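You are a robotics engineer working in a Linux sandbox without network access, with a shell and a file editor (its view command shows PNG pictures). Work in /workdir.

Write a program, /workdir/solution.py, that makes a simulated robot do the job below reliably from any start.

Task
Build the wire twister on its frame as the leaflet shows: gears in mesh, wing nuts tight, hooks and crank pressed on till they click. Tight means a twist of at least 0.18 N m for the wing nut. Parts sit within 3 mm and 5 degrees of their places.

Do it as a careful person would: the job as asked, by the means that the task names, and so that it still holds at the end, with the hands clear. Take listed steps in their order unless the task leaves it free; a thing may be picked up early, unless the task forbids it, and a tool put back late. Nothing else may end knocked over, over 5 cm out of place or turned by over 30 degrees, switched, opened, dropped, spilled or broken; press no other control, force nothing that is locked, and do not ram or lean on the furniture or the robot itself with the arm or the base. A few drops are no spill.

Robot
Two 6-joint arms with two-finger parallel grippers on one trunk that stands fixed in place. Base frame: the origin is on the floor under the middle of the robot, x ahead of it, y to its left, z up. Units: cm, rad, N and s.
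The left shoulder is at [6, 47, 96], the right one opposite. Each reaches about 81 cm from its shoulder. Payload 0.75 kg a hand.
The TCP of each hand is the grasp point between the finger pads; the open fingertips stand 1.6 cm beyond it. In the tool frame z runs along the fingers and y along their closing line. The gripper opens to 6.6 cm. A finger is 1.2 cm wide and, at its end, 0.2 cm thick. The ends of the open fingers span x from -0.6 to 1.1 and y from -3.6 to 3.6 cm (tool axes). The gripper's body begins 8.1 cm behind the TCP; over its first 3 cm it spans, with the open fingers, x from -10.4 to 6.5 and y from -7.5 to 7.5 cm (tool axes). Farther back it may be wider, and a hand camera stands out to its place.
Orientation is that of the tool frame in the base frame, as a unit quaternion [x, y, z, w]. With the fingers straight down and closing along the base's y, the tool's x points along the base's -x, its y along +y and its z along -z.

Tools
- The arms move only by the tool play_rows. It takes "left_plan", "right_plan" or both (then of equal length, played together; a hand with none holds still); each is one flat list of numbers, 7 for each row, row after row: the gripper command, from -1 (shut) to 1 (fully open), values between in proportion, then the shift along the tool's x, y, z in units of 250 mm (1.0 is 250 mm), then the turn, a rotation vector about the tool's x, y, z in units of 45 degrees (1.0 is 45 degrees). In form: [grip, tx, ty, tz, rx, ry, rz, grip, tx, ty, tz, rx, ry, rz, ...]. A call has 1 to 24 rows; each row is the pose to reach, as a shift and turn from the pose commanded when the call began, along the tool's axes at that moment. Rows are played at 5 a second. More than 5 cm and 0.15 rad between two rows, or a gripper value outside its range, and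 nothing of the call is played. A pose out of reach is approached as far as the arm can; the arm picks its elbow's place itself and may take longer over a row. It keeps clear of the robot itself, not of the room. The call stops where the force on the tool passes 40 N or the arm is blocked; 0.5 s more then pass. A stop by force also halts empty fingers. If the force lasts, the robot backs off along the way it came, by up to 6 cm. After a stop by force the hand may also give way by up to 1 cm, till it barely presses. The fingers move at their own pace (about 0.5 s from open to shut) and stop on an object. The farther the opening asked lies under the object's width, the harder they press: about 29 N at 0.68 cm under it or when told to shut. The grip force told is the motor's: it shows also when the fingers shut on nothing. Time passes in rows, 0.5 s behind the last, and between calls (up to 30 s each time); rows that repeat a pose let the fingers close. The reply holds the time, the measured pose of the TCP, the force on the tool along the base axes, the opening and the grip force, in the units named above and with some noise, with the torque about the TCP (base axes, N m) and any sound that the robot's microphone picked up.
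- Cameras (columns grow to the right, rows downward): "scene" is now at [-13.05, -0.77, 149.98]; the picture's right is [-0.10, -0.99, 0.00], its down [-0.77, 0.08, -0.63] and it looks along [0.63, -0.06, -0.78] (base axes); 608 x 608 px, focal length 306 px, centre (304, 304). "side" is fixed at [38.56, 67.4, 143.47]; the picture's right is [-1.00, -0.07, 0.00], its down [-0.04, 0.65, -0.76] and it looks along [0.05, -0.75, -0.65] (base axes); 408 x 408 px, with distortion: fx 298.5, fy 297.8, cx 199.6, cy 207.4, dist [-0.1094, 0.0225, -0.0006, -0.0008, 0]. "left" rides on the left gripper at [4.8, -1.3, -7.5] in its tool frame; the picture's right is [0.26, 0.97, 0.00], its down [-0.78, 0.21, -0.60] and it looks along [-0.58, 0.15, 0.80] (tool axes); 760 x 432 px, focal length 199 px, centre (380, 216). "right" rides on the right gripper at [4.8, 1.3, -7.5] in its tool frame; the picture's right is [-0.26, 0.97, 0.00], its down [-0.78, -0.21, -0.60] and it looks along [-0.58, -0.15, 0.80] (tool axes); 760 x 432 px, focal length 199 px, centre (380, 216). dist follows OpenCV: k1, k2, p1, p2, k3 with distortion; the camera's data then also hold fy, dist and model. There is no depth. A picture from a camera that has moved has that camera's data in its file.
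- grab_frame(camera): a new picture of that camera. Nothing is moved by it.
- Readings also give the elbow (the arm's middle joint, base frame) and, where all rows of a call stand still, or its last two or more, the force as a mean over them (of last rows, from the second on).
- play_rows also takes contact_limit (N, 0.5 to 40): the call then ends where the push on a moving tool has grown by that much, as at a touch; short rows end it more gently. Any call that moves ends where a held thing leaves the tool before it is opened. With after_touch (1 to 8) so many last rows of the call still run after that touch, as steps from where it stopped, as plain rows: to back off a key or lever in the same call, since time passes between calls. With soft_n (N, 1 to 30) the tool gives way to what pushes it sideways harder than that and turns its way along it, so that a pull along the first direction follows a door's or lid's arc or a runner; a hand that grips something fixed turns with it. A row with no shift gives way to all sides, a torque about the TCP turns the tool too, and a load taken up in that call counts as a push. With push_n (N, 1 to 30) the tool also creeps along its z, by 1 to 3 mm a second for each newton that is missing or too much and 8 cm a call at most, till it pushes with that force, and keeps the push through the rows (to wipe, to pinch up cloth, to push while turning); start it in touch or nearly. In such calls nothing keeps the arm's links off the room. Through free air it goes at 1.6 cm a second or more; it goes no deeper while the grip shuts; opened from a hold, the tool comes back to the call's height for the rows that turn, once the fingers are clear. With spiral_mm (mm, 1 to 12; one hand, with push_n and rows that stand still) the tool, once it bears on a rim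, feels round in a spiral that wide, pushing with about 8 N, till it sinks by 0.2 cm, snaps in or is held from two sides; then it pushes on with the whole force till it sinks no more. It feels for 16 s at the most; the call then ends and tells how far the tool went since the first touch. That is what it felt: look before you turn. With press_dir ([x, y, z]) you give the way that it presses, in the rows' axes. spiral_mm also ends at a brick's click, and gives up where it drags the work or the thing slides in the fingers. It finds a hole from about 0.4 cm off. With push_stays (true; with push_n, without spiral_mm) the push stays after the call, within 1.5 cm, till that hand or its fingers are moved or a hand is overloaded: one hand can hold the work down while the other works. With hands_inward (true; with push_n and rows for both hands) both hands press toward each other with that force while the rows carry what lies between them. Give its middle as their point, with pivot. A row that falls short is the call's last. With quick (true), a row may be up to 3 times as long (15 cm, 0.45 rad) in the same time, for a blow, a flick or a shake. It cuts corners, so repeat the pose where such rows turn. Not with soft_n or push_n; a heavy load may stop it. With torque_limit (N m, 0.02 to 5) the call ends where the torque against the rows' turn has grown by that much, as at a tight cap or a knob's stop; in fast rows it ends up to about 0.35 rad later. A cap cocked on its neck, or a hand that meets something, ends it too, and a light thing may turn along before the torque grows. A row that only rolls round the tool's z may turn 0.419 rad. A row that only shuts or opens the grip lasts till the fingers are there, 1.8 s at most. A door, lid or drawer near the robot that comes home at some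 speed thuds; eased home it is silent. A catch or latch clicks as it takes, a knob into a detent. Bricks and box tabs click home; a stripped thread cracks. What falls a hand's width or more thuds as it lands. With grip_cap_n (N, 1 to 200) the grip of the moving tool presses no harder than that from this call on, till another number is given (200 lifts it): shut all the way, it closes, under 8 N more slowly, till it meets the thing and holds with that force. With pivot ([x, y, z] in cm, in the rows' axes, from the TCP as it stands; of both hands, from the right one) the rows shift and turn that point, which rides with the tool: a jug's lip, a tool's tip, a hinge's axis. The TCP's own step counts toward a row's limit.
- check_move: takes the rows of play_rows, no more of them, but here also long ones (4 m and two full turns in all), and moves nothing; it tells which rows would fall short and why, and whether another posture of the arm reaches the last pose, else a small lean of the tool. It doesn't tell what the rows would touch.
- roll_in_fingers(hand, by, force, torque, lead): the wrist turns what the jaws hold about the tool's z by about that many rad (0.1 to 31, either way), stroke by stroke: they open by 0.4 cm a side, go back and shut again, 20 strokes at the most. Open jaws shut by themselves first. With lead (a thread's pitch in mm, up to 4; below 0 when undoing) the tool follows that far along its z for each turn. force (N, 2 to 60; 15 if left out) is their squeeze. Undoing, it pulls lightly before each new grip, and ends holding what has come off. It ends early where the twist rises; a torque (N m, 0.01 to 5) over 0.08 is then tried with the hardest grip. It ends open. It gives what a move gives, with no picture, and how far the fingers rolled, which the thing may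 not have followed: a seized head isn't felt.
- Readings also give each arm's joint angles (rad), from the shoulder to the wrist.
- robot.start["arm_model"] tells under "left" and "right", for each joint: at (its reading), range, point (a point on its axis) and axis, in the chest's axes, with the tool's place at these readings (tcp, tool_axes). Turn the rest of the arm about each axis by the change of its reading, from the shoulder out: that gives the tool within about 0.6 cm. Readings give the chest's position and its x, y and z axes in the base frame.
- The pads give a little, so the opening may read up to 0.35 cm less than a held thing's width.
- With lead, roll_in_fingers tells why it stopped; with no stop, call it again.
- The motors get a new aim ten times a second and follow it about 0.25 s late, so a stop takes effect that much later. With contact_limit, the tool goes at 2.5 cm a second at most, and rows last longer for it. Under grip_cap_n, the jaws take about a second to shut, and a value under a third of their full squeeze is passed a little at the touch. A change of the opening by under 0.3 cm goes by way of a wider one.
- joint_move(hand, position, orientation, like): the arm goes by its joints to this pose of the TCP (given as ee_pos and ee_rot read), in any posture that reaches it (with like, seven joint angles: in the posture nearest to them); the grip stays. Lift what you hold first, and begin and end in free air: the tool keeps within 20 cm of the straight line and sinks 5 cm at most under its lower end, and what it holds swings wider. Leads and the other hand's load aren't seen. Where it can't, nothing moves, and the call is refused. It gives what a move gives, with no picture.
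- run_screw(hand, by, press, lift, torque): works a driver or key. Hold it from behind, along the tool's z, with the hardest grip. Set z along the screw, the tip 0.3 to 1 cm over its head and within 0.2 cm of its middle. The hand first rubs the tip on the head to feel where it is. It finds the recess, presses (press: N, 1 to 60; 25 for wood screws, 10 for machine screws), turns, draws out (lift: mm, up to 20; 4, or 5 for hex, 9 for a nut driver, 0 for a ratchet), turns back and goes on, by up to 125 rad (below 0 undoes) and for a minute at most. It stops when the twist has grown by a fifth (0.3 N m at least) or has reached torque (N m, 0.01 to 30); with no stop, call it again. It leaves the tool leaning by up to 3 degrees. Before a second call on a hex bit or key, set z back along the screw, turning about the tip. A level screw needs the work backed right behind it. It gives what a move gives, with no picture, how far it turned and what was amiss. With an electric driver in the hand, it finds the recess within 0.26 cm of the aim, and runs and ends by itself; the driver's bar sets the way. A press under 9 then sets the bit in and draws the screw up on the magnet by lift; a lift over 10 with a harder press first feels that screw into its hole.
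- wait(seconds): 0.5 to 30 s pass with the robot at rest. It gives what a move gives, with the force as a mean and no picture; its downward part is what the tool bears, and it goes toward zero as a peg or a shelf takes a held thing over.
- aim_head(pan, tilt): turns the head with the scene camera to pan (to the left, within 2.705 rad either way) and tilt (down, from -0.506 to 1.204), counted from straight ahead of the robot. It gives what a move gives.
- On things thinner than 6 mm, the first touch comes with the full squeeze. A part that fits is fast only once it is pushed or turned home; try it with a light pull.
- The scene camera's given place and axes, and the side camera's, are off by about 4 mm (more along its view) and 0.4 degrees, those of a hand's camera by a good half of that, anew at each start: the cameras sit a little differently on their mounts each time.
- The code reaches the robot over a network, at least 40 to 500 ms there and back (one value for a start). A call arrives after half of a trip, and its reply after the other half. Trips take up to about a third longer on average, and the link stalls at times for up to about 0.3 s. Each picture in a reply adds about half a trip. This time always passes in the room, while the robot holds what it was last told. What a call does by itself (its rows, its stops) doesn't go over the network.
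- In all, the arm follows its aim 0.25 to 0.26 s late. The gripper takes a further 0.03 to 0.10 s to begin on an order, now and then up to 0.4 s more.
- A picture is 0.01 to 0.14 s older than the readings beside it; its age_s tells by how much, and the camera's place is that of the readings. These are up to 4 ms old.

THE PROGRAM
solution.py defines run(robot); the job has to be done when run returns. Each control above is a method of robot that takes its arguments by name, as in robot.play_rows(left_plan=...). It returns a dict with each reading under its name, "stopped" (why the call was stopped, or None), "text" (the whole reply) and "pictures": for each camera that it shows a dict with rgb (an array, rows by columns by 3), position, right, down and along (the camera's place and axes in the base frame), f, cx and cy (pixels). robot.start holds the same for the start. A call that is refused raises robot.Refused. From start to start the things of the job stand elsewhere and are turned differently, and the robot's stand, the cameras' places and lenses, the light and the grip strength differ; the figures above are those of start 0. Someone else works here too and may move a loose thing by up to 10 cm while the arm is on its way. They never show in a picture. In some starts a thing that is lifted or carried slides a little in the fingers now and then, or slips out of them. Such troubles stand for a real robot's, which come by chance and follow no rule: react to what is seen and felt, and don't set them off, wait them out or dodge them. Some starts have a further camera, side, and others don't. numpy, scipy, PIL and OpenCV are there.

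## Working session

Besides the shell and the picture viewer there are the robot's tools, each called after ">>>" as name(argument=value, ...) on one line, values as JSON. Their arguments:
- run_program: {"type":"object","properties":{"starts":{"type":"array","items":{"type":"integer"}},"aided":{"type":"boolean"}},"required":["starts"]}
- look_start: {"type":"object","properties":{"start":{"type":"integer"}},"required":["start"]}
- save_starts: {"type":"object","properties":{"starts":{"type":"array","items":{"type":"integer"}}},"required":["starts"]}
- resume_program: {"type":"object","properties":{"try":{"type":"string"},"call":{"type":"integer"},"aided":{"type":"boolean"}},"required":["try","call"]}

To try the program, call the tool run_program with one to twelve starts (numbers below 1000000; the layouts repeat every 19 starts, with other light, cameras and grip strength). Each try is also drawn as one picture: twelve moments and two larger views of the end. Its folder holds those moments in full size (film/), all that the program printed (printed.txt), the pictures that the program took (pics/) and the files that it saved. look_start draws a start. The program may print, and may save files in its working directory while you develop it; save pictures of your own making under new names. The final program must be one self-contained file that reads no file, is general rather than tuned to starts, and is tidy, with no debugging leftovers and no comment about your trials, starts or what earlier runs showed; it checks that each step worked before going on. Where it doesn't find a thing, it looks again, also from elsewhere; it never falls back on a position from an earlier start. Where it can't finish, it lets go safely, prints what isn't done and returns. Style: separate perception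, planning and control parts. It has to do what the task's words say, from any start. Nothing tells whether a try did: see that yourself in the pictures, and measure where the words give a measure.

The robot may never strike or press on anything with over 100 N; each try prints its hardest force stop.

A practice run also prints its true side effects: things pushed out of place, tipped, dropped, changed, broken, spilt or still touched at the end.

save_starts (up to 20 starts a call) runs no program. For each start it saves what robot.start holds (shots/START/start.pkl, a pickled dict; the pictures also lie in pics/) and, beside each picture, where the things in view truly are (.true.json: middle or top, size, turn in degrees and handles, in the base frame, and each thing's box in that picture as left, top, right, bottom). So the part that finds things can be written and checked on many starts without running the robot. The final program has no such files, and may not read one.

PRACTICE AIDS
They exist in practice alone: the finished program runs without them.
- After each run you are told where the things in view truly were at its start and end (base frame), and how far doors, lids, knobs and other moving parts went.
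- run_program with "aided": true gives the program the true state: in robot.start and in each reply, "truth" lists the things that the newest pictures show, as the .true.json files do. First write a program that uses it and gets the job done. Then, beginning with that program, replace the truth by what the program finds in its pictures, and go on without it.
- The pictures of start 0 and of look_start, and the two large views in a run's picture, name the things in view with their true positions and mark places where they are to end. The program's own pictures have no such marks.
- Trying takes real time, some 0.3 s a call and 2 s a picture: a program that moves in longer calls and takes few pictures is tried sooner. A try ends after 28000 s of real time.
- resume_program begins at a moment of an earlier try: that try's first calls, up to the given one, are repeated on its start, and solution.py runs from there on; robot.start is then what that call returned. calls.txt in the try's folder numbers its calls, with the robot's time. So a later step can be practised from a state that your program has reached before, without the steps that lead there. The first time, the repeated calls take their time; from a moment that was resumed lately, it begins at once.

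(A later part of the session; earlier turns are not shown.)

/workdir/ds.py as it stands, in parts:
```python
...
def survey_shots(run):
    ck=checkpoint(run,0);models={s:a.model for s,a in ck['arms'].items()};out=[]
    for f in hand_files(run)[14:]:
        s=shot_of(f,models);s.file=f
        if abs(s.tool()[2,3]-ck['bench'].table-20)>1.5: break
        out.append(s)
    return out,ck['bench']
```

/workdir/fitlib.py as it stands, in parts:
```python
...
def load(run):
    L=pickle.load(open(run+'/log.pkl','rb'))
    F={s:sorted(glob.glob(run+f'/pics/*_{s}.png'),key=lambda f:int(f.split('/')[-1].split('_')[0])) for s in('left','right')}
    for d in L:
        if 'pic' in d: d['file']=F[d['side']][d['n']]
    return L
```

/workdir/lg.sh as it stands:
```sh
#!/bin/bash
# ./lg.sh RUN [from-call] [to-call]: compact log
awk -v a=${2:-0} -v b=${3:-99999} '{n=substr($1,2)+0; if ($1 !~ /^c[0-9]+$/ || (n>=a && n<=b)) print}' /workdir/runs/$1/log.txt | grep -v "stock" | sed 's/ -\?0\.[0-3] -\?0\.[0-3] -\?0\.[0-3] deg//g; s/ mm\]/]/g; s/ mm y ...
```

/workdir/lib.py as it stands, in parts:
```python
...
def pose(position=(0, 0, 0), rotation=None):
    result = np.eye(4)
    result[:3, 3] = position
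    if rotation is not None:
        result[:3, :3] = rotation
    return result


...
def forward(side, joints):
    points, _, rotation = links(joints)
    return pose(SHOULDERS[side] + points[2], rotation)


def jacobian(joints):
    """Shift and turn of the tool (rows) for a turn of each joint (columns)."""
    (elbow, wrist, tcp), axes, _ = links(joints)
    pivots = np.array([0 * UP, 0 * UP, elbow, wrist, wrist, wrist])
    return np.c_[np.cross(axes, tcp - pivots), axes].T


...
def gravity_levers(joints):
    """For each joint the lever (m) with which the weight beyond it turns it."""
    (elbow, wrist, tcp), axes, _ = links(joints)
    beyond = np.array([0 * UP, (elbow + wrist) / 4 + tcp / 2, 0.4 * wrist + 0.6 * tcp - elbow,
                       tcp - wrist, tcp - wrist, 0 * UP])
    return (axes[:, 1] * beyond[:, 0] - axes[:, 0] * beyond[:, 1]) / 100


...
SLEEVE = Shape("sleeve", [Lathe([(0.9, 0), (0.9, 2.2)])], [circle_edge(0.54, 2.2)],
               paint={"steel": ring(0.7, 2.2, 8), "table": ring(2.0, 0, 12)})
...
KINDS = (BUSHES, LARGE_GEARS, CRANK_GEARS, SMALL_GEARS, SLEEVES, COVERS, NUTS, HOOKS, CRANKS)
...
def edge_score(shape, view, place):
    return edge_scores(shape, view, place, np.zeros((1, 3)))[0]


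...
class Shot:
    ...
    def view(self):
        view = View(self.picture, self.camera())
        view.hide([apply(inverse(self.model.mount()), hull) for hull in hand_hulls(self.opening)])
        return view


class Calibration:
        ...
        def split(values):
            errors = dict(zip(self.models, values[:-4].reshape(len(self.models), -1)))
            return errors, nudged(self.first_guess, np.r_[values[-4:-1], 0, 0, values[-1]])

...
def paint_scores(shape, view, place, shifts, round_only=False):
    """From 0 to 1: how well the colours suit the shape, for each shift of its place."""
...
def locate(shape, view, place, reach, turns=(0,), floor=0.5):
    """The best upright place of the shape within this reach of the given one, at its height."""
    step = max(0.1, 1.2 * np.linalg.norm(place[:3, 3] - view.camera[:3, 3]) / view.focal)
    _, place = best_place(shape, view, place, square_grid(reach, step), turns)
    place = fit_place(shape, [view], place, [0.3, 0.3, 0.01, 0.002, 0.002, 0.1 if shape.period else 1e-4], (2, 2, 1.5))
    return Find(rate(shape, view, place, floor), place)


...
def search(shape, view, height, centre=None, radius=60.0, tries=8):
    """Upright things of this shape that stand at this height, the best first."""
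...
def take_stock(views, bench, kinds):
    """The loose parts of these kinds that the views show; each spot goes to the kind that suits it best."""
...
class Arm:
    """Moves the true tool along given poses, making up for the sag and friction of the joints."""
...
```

View /workdir/v/a.png

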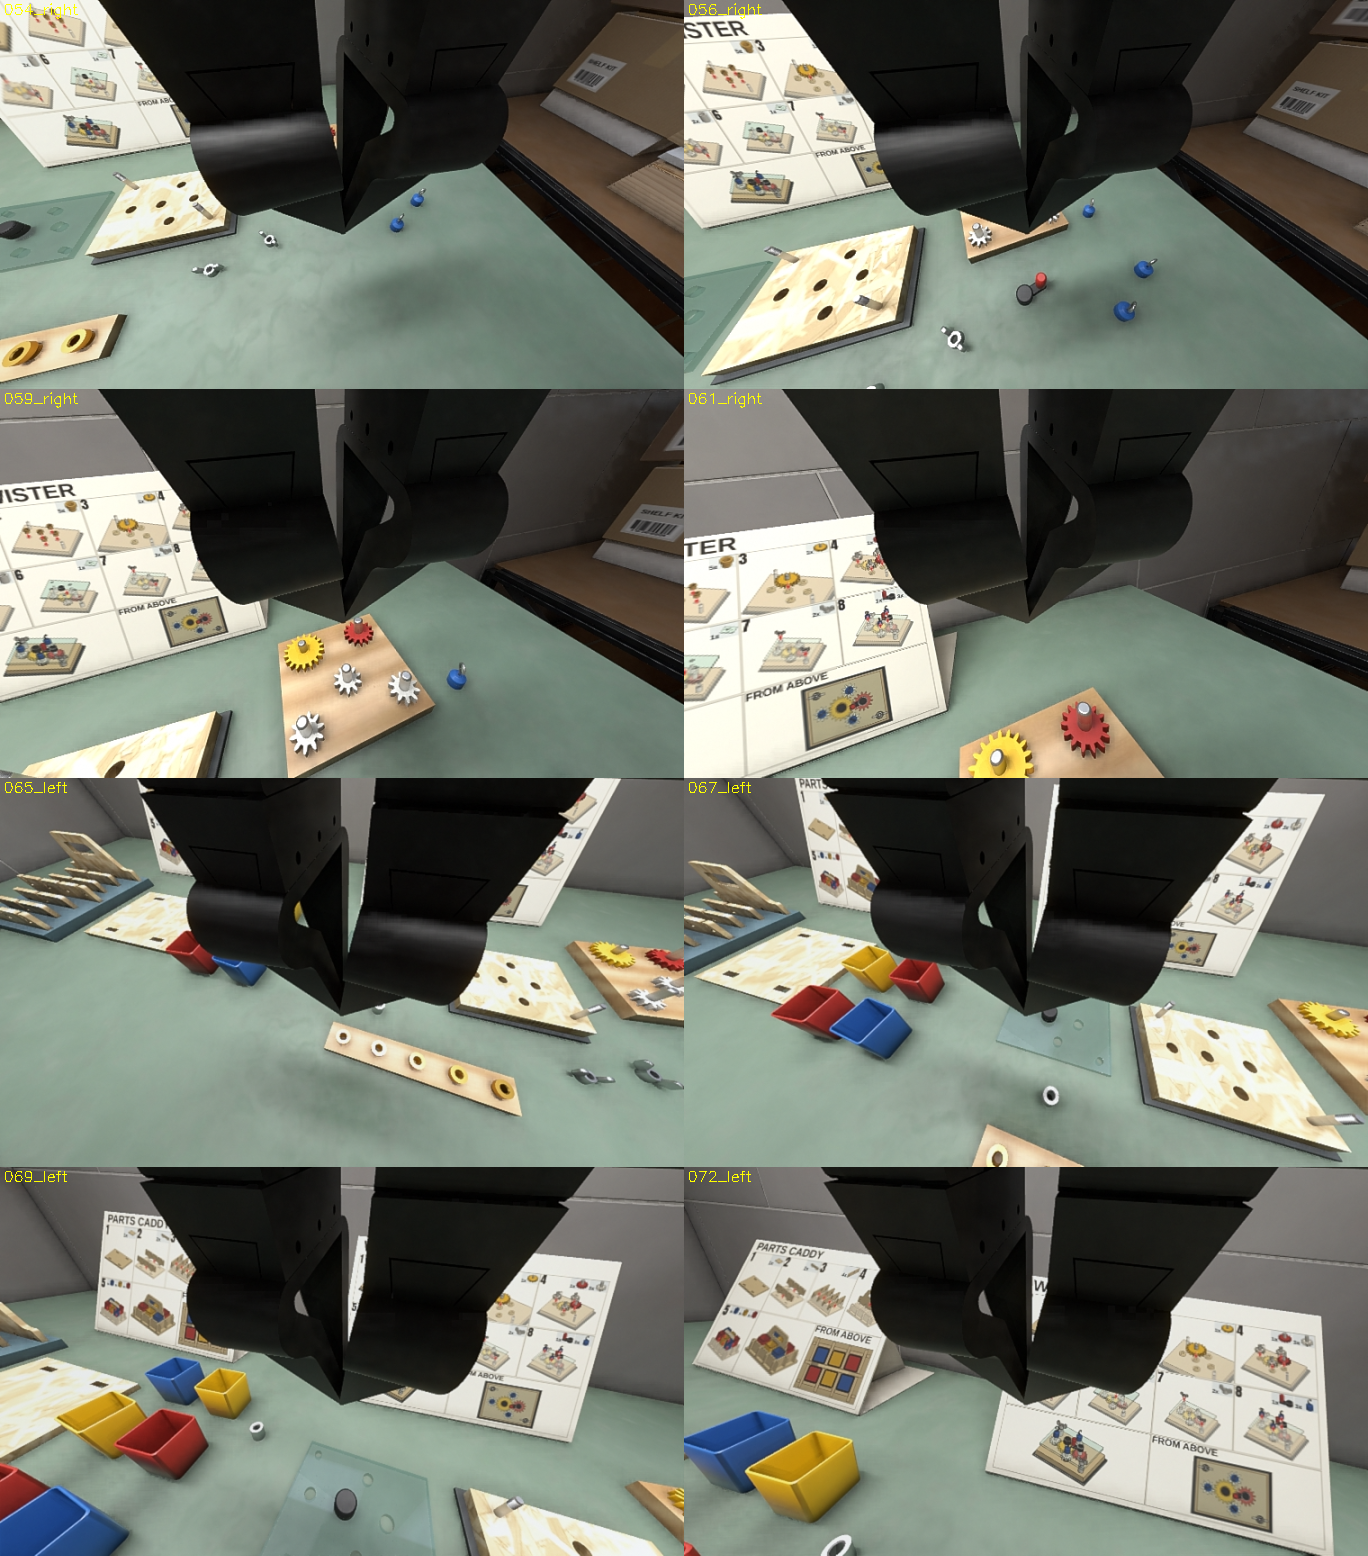

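```bash
cd /workdir && cat > /tmp/t1.py <<'EOF'
import sys;sys.path.insert(0,'/workdir')
from ds import *
import cProfile,pstats
sh,b=survey_shots('031_start28')
t=time.time();V=[s.view() for s in sh[:8]];print('views',time.time()-t)
pr=cProfile.Profile();pr.enable();P=take_stock(V,b,KINDS);pr.disable()
pstats.Stats(pr).sort_stats('cumtime').print_stats(14)
v=V[6]
for pl in (pose((62.8,32.3,b.table)),):
    f=locate(SLEEVE,v,pl,1.0);print(f.score,f.place[:3,3],edge_score(SLEEVE,v,f.place),paint_scores(SLEEVE,v,f.place,np.zeros((1,3))),paint_scores(SLEEVE,v,f.place,np.zeros((1,3)),True))
    print([(round(x.score,2),x.place[:2,3]) for x in search(SLEEVE,v,b.table,radius=32,tries=5)])
EOF
python3 /tmp/t1.py 2>&1 | grep -v "^$" | cut -c1-150
```

```text
views 0.23385858535766602
         3671949 function calls in 50.288 seconds
   Ordered by: cumulative time
   List reduced from 215 to 14 due to restriction <14>
   ncalls  tottime  percall  cumtime  percall filename:lineno(function)
        1    0.002    0.002   50.288   50.288 /workdir/lib.py:872(take_stock)
       72    0.377    0.005   50.282    0.698 /workdir/lib.py:844(search)
      279    0.011    0.000   38.855    0.139 /workdir/lib.py:826(locate)
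     5034    1.876    0.000   32.295    0.006 /workdir/lib.py:573(edge_scores)
      279    0.209    0.001   32.100    0.115 /workdir/lib.py:594(best_place)
     5871    0.599    0.000   14.807    0.003 /workdir/lib.py:312(contour)
     5034    0.127    0.000   13.313    0.003 /workdir/lib.py:567(seen_contour)
      351    1.396    0.004   10.764    0.031 /workdir/lib.py:796(paint_scores)
     5871    1.880    0.000    9.907    0.002 /workdir/lib.py:517(normals)
    14878    1.163    0.000    8.195    0.001 /workdir/lib.py:523(sample)
     5871    1.556    0.000    7.595    0.001 /workdir/lib.py:308(in_sight)
    18332    7.268    0.000    7.268    0.000 /workdir/lib.py:510(pixels)
     5871    0.145    0.000    5.545    0.001 /workdir/lib.py:302(contains)
      279    0.006    0.000    5.528    0.020 /workdir/lib.py:635(fit_place)
1.0731231580785674 [62.96 32.32 74.07] 0.8392701486907338 [0.92] [0.92]
[(np.float64(0.51), array([58.2 , 17.58])), (np.float64(0.05), array([73.38,  5.25])), (np.float64(0.02), array([73.67,  2.  ])), (np.float64(0.02), a
```

```bash
cd /workdir && python3 - <<'EOF'
import re,glob
import numpy as np
for s in (21,22,23,26,28):
    L=open(f'runs/031_start{s}/log.txt').read().split('\n');last='';out=[]
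    for l in L:
        w=l.split()
        if len(w)<2: continue
        if w[1]=='PLAN': last=' '.join(w[2:4])
        m=re.search(r'T\((\S+) (\S+) (\S+) mm yaw (\S+) tilt (\S+)\)',l)
        if w[1]=='held':
            d=[float(x) for x in re.findall(r'\[(\S+) (\S+) (\S+) mm',l)[-1]]
            if np.linalg.norm(d)>1.2 or (m and float(m[5])>2.5): out.append((w[0],last,'held',d,m and m.groups()[2:]))
        if w[1]=='look':
            d=[float(x) for x in re.findall(r'\[(\S+) (\S+) (\S+) mm',l)[-1]]
            if np.linalg.norm(d)>5 or float(w[2])<.7: out.append((w[0],last,'look',w[2],d))
        if w[1]=='placed' and float(w[2])<.55: out.append((w[0],last,'placed',w[2]))
        if w[1]=='frame' and w[2]!='off' and float(w[2])<.38: out.append((w[0],last,'frame',w[2]))
    print(s,'rubbed',sum('rubbed' in l for l in L),'wiggled',sum('wiggled' in l for l in L),'relay',sum('relay' in l for l in L),'mouth',sum('mouth' in l for l in L))
    for o in out: print('   ',*o)
EOF
grep -h "PLAN" runs/031_start2[12368]/log.txt | awk '{k=$3; if ($4!="left" && $4!="right") {k=$3" "$4; s=$5; t=$6; if (t=="[") t=$7} else {s=$4; t=$5; if (t=="[") t=$6}; gsub(/\[/,"",t); a[k" "s]=a[k" "s]" "int(t)} END {for (k in a) print k":"a[k]}' | sort
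```

```text
21 rubbed 5 wiggled 2 relay 2 mouth 12
    c131 bush right look 0.87 [-2.5, -7.4, -0.0]
    c154 bush left look 0.81 [-0.7, -6.4, 0.0]
    c178 bush left look 0.88 [0.2, -6.0, -0.0]
    c308 sleeve left placed 0.45
    c454 cover right look 0.58 [4.7, -5.8, 0.0]
    c510 cover right look 0.57 [4.2, 2.0, 0.0]
    c583 cover right look 0.56 [4.2, -2.2, 0.0]
22 rubbed 5 wiggled 0 relay 2 mouth 17
    c113 bush left look 0.83 [-4.2, -2.8, -0.0]
    c285 sleeve left placed 0.39
    c325 sleeve right placed 0.53
    c338 cover left frame 0.26
    c345 cover left frame 0.35
23 rubbed 2 wiggled 6 relay 2 mouth 14
    c74 bush right look 0.66 [-1.8, -0.7, -0.0]
    c271 crank gear held [-2.0, -2.6, -1.4] ('-6.0', '0', '1')
    c305 sleeve left placed 0.51
    c355 cover left frame 0.34
26 rubbed 2 wiggled 0 relay 2 mouth 16
    c314 sleeve left placed 0.52
    c354 sleeve right placed 0.49
    c366 cover left frame 0.34
28 rubbed 2 wiggled 0 relay 0 mouth 11
    c94 bush right look 0.69 [-0.5, 1.0, -0.0]
    c120 bush right held [1.1, 0.7, 0.6] ('-1.1', '-0', '0')
    c243 small gear held [1.2, 0.0, 0.4] ('-0.8', '-0', '0')
bush left: 39 33 39 36 27 33 30 39 36 30 36 30
bush right: 15 27 36 18 30 18 30 36 18 30 15 27 24
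cover left: 27 39 39 18 39 39 39 39 45 39 39 39 24 39
cover right: 24 24 24 36 36
crank gear right: 18 21 21 18 18
crank right: 18
hook right: 36 30 18 33 30 15
large gear right: 24 27 27 24 24
sleeve left: 42 0 39 0 39 0 39 0 39
sleeve right: 0 0 3 3 0
small gear right: 33 30 15 36 33 15 36 33 18 33 30 15 33 30 15
wing nut left: 18 21 18
wing nut right: 6 0 6 0 3 0
```

```bash
cd /workdir && ./lg.sh 031_start23 255 300 | grep -v -E "CHECK|frame" | cut -c1-170; for s in 21 22 23 26 28; do grep " held " runs/031_start$s/log.txt | sed -E 's/.*T\(\S+ \S+ (\S+) mm yaw \S+ tilt (\S+)\)/\1/' | cut -c1-6 | tr '\n' ' '; echo; done; ./lg.sh 031_start21 70 135 | grep -v -E "CHECK|frame" | cut -c1-150
```

```text
c256 hover (1.00 1.14) [.4 .2 -.2] [ 64.07 -31.86 74.71] #59 T(-7.7 -8.4 -1.1)
c258 closed [.0 .0 -.1] 1.31 [.0 .0 -.2] [ 1.53 -. 4.42]
c261 held 1.31 (.55 .59 .58) [-.05 -.03 . ] [-.05 -.04 . ] [.3 .1 .1] #60 T(-3.7 -8.7 -1.4 mm yaw -1 tilt 0)
c262 mouth miss [-.4 .3 .5]
c263 lowered [-.5 0 3.4] [1.65 1.16 3.01]
c264 pressed [-1.8 -1.3 -5.7 mm -.5 .5 .0 deg] [4.48 3.16 9.95]
c266 wiggled [-1.9 -1.3 -5.7 mm -.5 .3 .0 deg] [ 3.69 2.19 10.96]
c268 wiggled [-1.6 -1.2 -5.8 mm -.3 .4 .0 deg] [-7.83 -5.25 8.42]
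c271 held 1.31 (.08 .10 .48) [ .03 -.01 -.01] [.36 .03 .01] [-2.0 -2.6 -1.4 mm 0 .0 -.9 deg] #62 T(-1.6 -5.7 -6.0 mm yaw 0 tilt 1)
c272 mouth miss [-.2 -.2 -1.0]
c273 lowered [.3 1.2 5.0 mm .4 -.2 .0 deg] [-4.01 -2.89 2.23]
c274 pressed [-1.1 -.2 -4.1] [ 3.92 1.95 12.15]
c276 wiggled [-1.2 -.2 -4.3] [-12.89 -8.95 6.17]
c278 wiggled [-1.2 -.1 -4.3] [8.33 5.11 8.03]
c282 placed .90 [1.0 .8 0] #65 T(-4.4 -8.1 -1.3)
c282 large .73 [1.0 2.0 .0 mm 0 .0 3.0 deg] #66 T(-3.9 -8.9 -1.3)
c284 PLAN sleeve left [ 39. 14.56 -58.84] 2.02
c286 look 1.02 [.8 -.1 .0] #67 T(.1 -8.8 -1.3)
c288 hover (.97 .73) [-.8 .2 .5] [67.22 30.1 74.17] #68 T(.8 -9.0 -1.7)
c292 closed [1.0 .7 .4] 1.69 [.0 -.1 -.5] [ 1.24 -.02 2.45]
c296 held 1.69 (.63 .92 .92) [-.08 .02 .04] [-.07 .01 .01] [.3 -.3 .1] #69 T(-1.8 -7.5 -1.3 mm yaw 0 tilt 1)
c299 mouth miss [-.1 -.4 1.5]
c300 lowered [.1 -.2 4.0] [-7.56 5.24 2.71]
 File "solution.py", line 1789, in run
 (globals().get("experiment") or _run)(_Counted(robot))
 ~~~~~~~~~~~~~~~~~~~~~~~~~~~~~~~~~~~~~^^^^^^^^^^^^^^^^^
 File "solution.py", line 1786, in _run
 step(*arguments); _save(job, index)
 ~~~~^^^^^^^^^^^^
 File "solution.py", line 1673, in fasten
 ~~~~~~~~~~~~^^^^^^^^^^^^^^^^^^^^^^^
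 File "solution.py", line 1692, in attempt
 raise Setback("gave up")
<run_path>.Setback: gave up

-0.2 0.3 -0.1 0.7 2.1 -0.3 0.7 0.7 1.0 0.1 1.4 -1.2 -0.9 -1.4 
0.5 -0.3 -0.9 -1.2 -1.9 -2.8 -2.7 -2.0 -1.4 -1.9 -0.9 0.4 -0.6 c338 h -2.6 -1.9 -2.4 c723 h c744 h -2.5 -60.6 
-0.9 -1.0 -1.1 -1.7 -1.2 -2.3 -2.4 -2.0 -1.7 -1.4 -6.0 -1.3 0.9 -1.4 c355 h -0.4 -0.2 -1.3 
-0.6 -0.9 -0.7 0.1 0.1 -1.0 0.3 -0.7 0.4 -0.8 -0.5 0.1 -0.9 -1.7 0.4 1.3 0.5 c837 h 1.0 -1.2 
-0.4 -1.1 -0.1 -0.7 0.2 -1.4 -1.0 -0.8 -0.6 -0.1 -0.9 
c90 PLAN bush right [15. 57.76 36.92] .18
c92 look .90 [1.1 -3.2 0] #1 T(-2.0 5.1 .7)
c94 hover (.90 .96) [.5 .4 -.6] [39.65 5.83 74.47] #2 T(-2.5 4.7 1.3)
c97 closed [.5 .4 -.4] 1.84 [.3 .2 -.6] [ .71 -.02 2.84]
c100 held 1.84 (.67 .68 .68) [.02 .01 . ] [.02 .01 . ] [-.1 0 0] #3 T(-1.1 6.2 -.2)
c104 mouth miss [.0 .2 1.3]
c105 lowered [.8 .8 5.4] [-6.37 -4.76 2.15]
c106 pressed [-.2 .3 -.6] [1.33 .85 8.41]
c110 placed .92 [.2 .1 0] #6 T(-1.8 5.5 .7)
c110 PLAN bush right [27. 60.47 36.83] .62
c112 look .90 [-1.0 -3.6 0] #7 T(-2.1 6.2 .7)
c114 hover (.90 .96) [.9 1.0 -1.6] [38.8 10.68 74.37] #8 T(-3.0 5.2 2.3)
c117 closed [-.3 -.3 -1.2] 1.85 [-.4 -.2 -1.2] [1.15 .03 2.82]
c120 held 1.85 (.66 .66 .66) [.01 . .01] [.01 .01 .01] [0 .0 0] #9 T(-1.4 6.5 .3)
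c122 mouth miss [-.4 .1 .2]
c123 lowered [-1.8 0 -.6 mm -.1 .5 .1 deg] [-5.53 -4.16 6.9 ]
c124 rubbed [1.0 .8 4.8] [20.88 15.53 -6.1 ]
c125 pressed [.2 .5 -.5] [-16.2 -12.62 7.26]
c129 placed 1.00 [.1 -.2 0] #12 T(-2.0 6.6 .7)
c129 PLAN bush right [36. 63.02 40.24] 1.14
c131 look .87 [-2.5 -7.4 0] #13 T(-2.0 7.7 .7)
c133 hover (.89 .89) [1.5 1.8 -1.9] [37.95 15.41 74.34] #14 T(-3.5 5.9 2.6)
 File "solution.py", line 1789, in run
 (globals().get("experiment") or _run)(_Counted(robot))
 ~~~~~~~~~~~~~~~~~~~~~~~~~~~~~~~~~~~~~^^^^^^^^^^^^^^^^^
 File "solution.py", line 1786, in _run
 step(*arguments); _save(job, index)
 ~~~~^^^^^^^^^^^^
 File "solution.py", line 1692, in attempt
 raise Setback("gave up")
<run_path>.Setback: gave up
```

```bash
cd /workdir && cat > /tmp/t2.py <<'EOF'
import sys;sys.path.insert(0,'/workdir')
from ds import *
for run in ('031_start22','031_start23','031_start26','030_start0'):
    d=pickle.load(open(f'runs/{run}/dev.pkl','rb'));log=open(f'runs/{run}/log.txt').read()
    print(run)
    for m in d['moves']:
        if m['push'] is not None and np.linalg.norm(m['push'][:2])>5:
            s=m['side'];blocked=[l.split()[6] for l in log.split('\n') if l.startswith('c%d '%m['call']) and 'blocked' in l]
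            lev=gravity_levers(m['target']);aim=m['target']-Arm.SAG*lev+m['heading']*(Arm.FRICTION+Arm.LOAD_FRICTION*abs(lev))+jacobian(m['target'])[:3].T@m['push']/100/Arm.STIFFNESS
            lag=forward(s,aim)[:3,3]-forward(s,m['q'])[:3,3]
            print(' ',m['call'],s[0],'n',m['n'],'lag %.1f'%np.linalg.norm(lag),lag.round(1),'dq0 %.0f'%(1000*(aim-m['q'])[0]),'moved %.1f'%np.linalg.norm(forward(s,m['q'])[:3,3]-forward(s,m['q0'])[:3,3]),'F',m['F'].round(0),blocked or '')
EOF
python3 /tmp/t2.py
```

```text
031_start22
  471 l n 7 lag 5.3 [3.4 3.2 2.5] dq0 66 moved 1.8 F [ 16. -24.  -5.] 
  472 l n 9 lag 6.6 [4.4 4.4 2.3] dq0 89 moved 2.1 F [  5. -17.  -5.] 
  473 l n 10 lag 7.9 [5.1 5.6 2.3] dq0 112 moved 2.5 F [  8. -22.  -4.] 
  474 l n 10 lag 8.6 [5.4 6.3 2.2] dq0 126 moved 3.0 F [  6. -20.  -4.] 
  475 l n 9 lag 8.9 [5.1 7.  2.1] dq0 133 moved 2.8 F [-2.  1.  0.] ['10']
  509 l n 5 lag 5.1 [2.8 3.6 2.1] dq0 68 moved 1.0 F [ 17. -23.  -4.] 
  510 l n 6 lag 6.2 [3.5 4.7 2. ] dq0 88 moved 1.0 F [ 13. -23.  -3.] 
  511 l n 6 lag 7.4 [4.2 5.8 2. ] dq0 108 moved 0.5 F [  9. -22.  -3.] 
  512 l n 5 lag 8.2 [4.7 6.7 0.6] dq0 124 moved 0.1 F [-19.  -4.   3.] 
  513 l n 5 lag 9.5 [5.3 7.7 1.9] dq0 140 moved 0.0 F [ 2. -2. -1.] ['6']
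  663 l n 7 lag 4.8 [-2.1 -4.1  1.4] dq0 -72 moved 1.7 F [-16.  20.   6.] 
  664 l n 10 lag 6.8 [-3.7 -5.5  1.5] dq0 -101 moved 2.3 F [-12.  21.   4.] 
  665 l n 11 lag 8.3 [-5.1 -6.4  1.7] dq0 -119 moved 3.2 F [-5. 19.  2.] 
  666 l n 10 lag 9.6 [-6.2 -7.1  1.8] dq0 -134 moved 3.2 F [ 2. -2.  1.] ['11']
  701 r n 6 lag 4.7 [ 2.7 -3.1  2.4] dq0 -59 moved 1.5 F [17. 23. -8.] 
  702 r n 6 lag 5.6 [ 3.3 -3.9  2.2] dq0 -75 moved 1.4 F [16. 25. -7.] 
  703 r n 5 lag 6.4 [ 3.9 -4.5  2.2] dq0 -89 moved 0.9 F [14. 24. -7.] 
  704 r n 4 lag 6.9 [ 4.4 -5.3  0.7] dq0 -101 moved 0.1 F [-10.   6.   0.] 
  705 r n 4 lag 7.7 [ 4.7 -6.   0.9] dq0 -114 moved 0.1 F [-5. 12.  3.] 
  706 r n 4 lag 8.5 [ 5.3 -6.6  0.7] dq0 -125 moved 0.0 F [-15.   6.   1.] 
031_start23
  493 l n 7 lag 5.6 [3.6 3.5 2.4] dq0 71 moved 2.1 F [ 10. -19.  -6.] 
  494 l n 10 lag 7.2 [4.7 5.  2.3] dq0 99 moved 2.5 F [ 11. -23.  -6.] 
  495 l n 12 lag 7.9 [4.9 5.7 2.2] dq0 111 moved 3.7 F [  6. -19.  -5.] 
  496 l n 10 lag 8.4 [5.  6.5 2.1] dq0 126 moved 3.2 F [  4. -19.  -5.] 
  497 l n 8 lag 7.7 [4.2 6.1 2.1] dq0 116 moved 3.3 F [  3. -18.  -1.] 
  498 l n 4 lag 7.3 [4.  5.8 2. ] dq0 111 moved 1.2 F [  7. -19.  -1.] 
  650 l n 7 lag 5.4 [-2.4 -4.6  1.5] dq0 -81 moved 1.6 F [-15.  20.   7.] 
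  651 l n 11 lag 7.6 [-4.1 -6.2  1.7] dq0 -111 moved 2.4 F [-8. 20.  3.] 
  652 l n 12 lag 9.0 [-5.4 -7.   1.8] dq0 -129 moved 3.6 F [-5. 19.  2.] ['14']
  687 l n 7 lag 5.8 [-3.  -4.7  1.6] dq0 -83 moved 1.3 F [-14.  22.   8.] 
  688 l n 11 lag 8.1 [-4.9 -6.2  1.8] dq0 -113 moved 2.3 F [-13.  24.   5.] 
  689 l n 10 lag 10.5 [-6.8 -7.7  1.9] dq0 -144 moved 1.9 F [ 7. -5.  0.] ['10']
  722 l n 6 lag 6.3 [-3.6 -4.9  1.6] dq0 -85 moved 0.6 F [-8. 18.  6.] 
  723 l n 8 lag 8.5 [-5.4 -6.3  1.7] dq0 -114 moved 0.9 F [-14.  27.   5.] 
  724 l n 8 lag 10.5 [-7.1 -7.6  1.8] dq0 -142 moved 0.6 F [ 6. -4.  0.] ['8']
031_start26
  504 l n 7 lag 5.5 [3.7 3.3 2.5] dq0 69 moved 2.3 F [ 13. -21.  -7.] 
  505 l n 10 lag 7.1 [4.7 4.8 2.4] dq0 97 moved 2.4 F [ 12. -24.  -6.] 
  506 l n 11 lag 8.5 [5.5 6.2 2.3] dq0 122 moved 2.9 F [  6. -21.  -5.] 
  507 l n 12 lag 9.8 [5.7 7.7 2.3] dq0 149 moved 2.8 F [1. 1. 0.] ['11']
  580 l n 7 lag 5.9 [3.4 4.3 2.2] dq0 82 moved 1.2 F [ 12. -24.  -7.] 
  581 l n 9 lag 7.3 [4.3 5.5 2.1] dq0 106 moved 1.7 F [  8. -25.  -6.] 
  582 l n 7 lag 7.3 [4.3 5.5 2.1] dq0 105 moved 2.1 F [ -2. -15.  -5.] 
  583 l n 3 lag 7.5 [4.5 6.  0.8] dq0 113 moved 0.1 F [-14.  -6.   8.] 
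  584 l n 3 lag 8.0 [4.7 6.4 0.8] dq0 120 moved 0.0 F [-18.  -4.   8.] 
  585 l n 3 lag 8.5 [5.  6.9 0.8] dq0 129 moved 0.1 F [-22.  -1.   6.] ['6']
  739 l n 7 lag 4.9 [-2.  -4.3  1.4] dq0 -74 moved 1.7 F [-16.  21.   8.] 
  740 l n 10 lag 6.6 [-3.5 -5.4  1.5] dq0 -98 moved 2.8 F [-9. 19.  5.] 
  741 l n 11 lag 8.1 [-4.9 -6.3  1.6] dq0 -118 moved 3.2 F [-5. 19.  4.] 
  742 l n 11 lag 9.7 [-6.1 -7.4  1.8] dq0 -137 moved 3.0 F [ 7. -8.  1.] ['11']
  813 r n 6 lag 4.6 [ 2.8 -2.9  2.3] dq0 -55 moved 1.8 F [13. 20. -5.] 
  814 r n 6 lag 5.5 [ 3.5 -3.7  2.1] dq0 -75 moved 1.5 F [ 9. 18. -5.] 
  815 r n 5 lag 6.5 [ 4.1 -4.6  2.1] dq0 -90 moved 0.6 F [10. 22. -4.] 
  816 r n 4 lag 7.2 [ 4.4 -5.6  0.5] dq0 -106 moved 0.1 F [ 1. 15.  4.] 
  817 r n 4 lag 8.2 [ 5.2 -6.3  0.5] dq0 -121 moved 0.0 F [-13.   6.   2.] 
  818 r n 4 lag 9.3 [ 5.6 -7.4  0.3] dq0 -138 moved 0.1 F [-7. 12.  3.] ['6']
030_start0
  538 l n 7 lag 5.3 [3.5 3.2 2.5] dq0 66 moved 2.0 F [ 16. -24.  -7.] 
  539 l n 8 lag 6.9 [4.4 4.7 2.4] dq0 93 moved 1.8 F [ 12. -22.  -7.] 
  540 l n 10 lag 8.1 [5.2 5.8 2.3] dq0 113 moved 2.7 F [  5. -19.  -7.] 
  541 l n 10 lag 8.7 [5.3 6.6 2.2] dq0 126 moved 3.0 F [  5. -19.  -6.] 
  542 l n 9 lag 8.1 [4.6 6.2 2.1] dq0 119 moved 3.8 F [  5. -18.  -6.] 
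  543 l n 5 lag 7.5 [4.2 6.  2. ] dq0 111 moved 2.0 F [  5. -18.  -8.] 
  706 l n 7 lag 5.5 [-2.3 -4.7  1.5] dq0 -80 moved 1.3 F [-14.  20.   6.] 
  707 l n 11 lag 7.2 [-3.8 -5.9  1.6] dq0 -104 moved 2.7 F [-9. 19.  4.] 
  708 l n 11 lag 7.9 [-4.7 -6.1  1.7] dq0 -112 moved 3.8 F [-6. 19.  2.] 
  709 l n 9 lag 8.4 [-5.3 -6.3  1.9] dq0 -115 moved 3.4 F [-5. 20.  1.] 
  710 l n 6 lag 8.3 [-5.3 -6.   2. ] dq0 -111 moved 2.7 F [-10.  24.   1.] 
  711 l n 3 lag 7.9 [-5.1 -5.6  2. ] dq0 -105 moved 1.1 F [-11.  25.   1.] 
```

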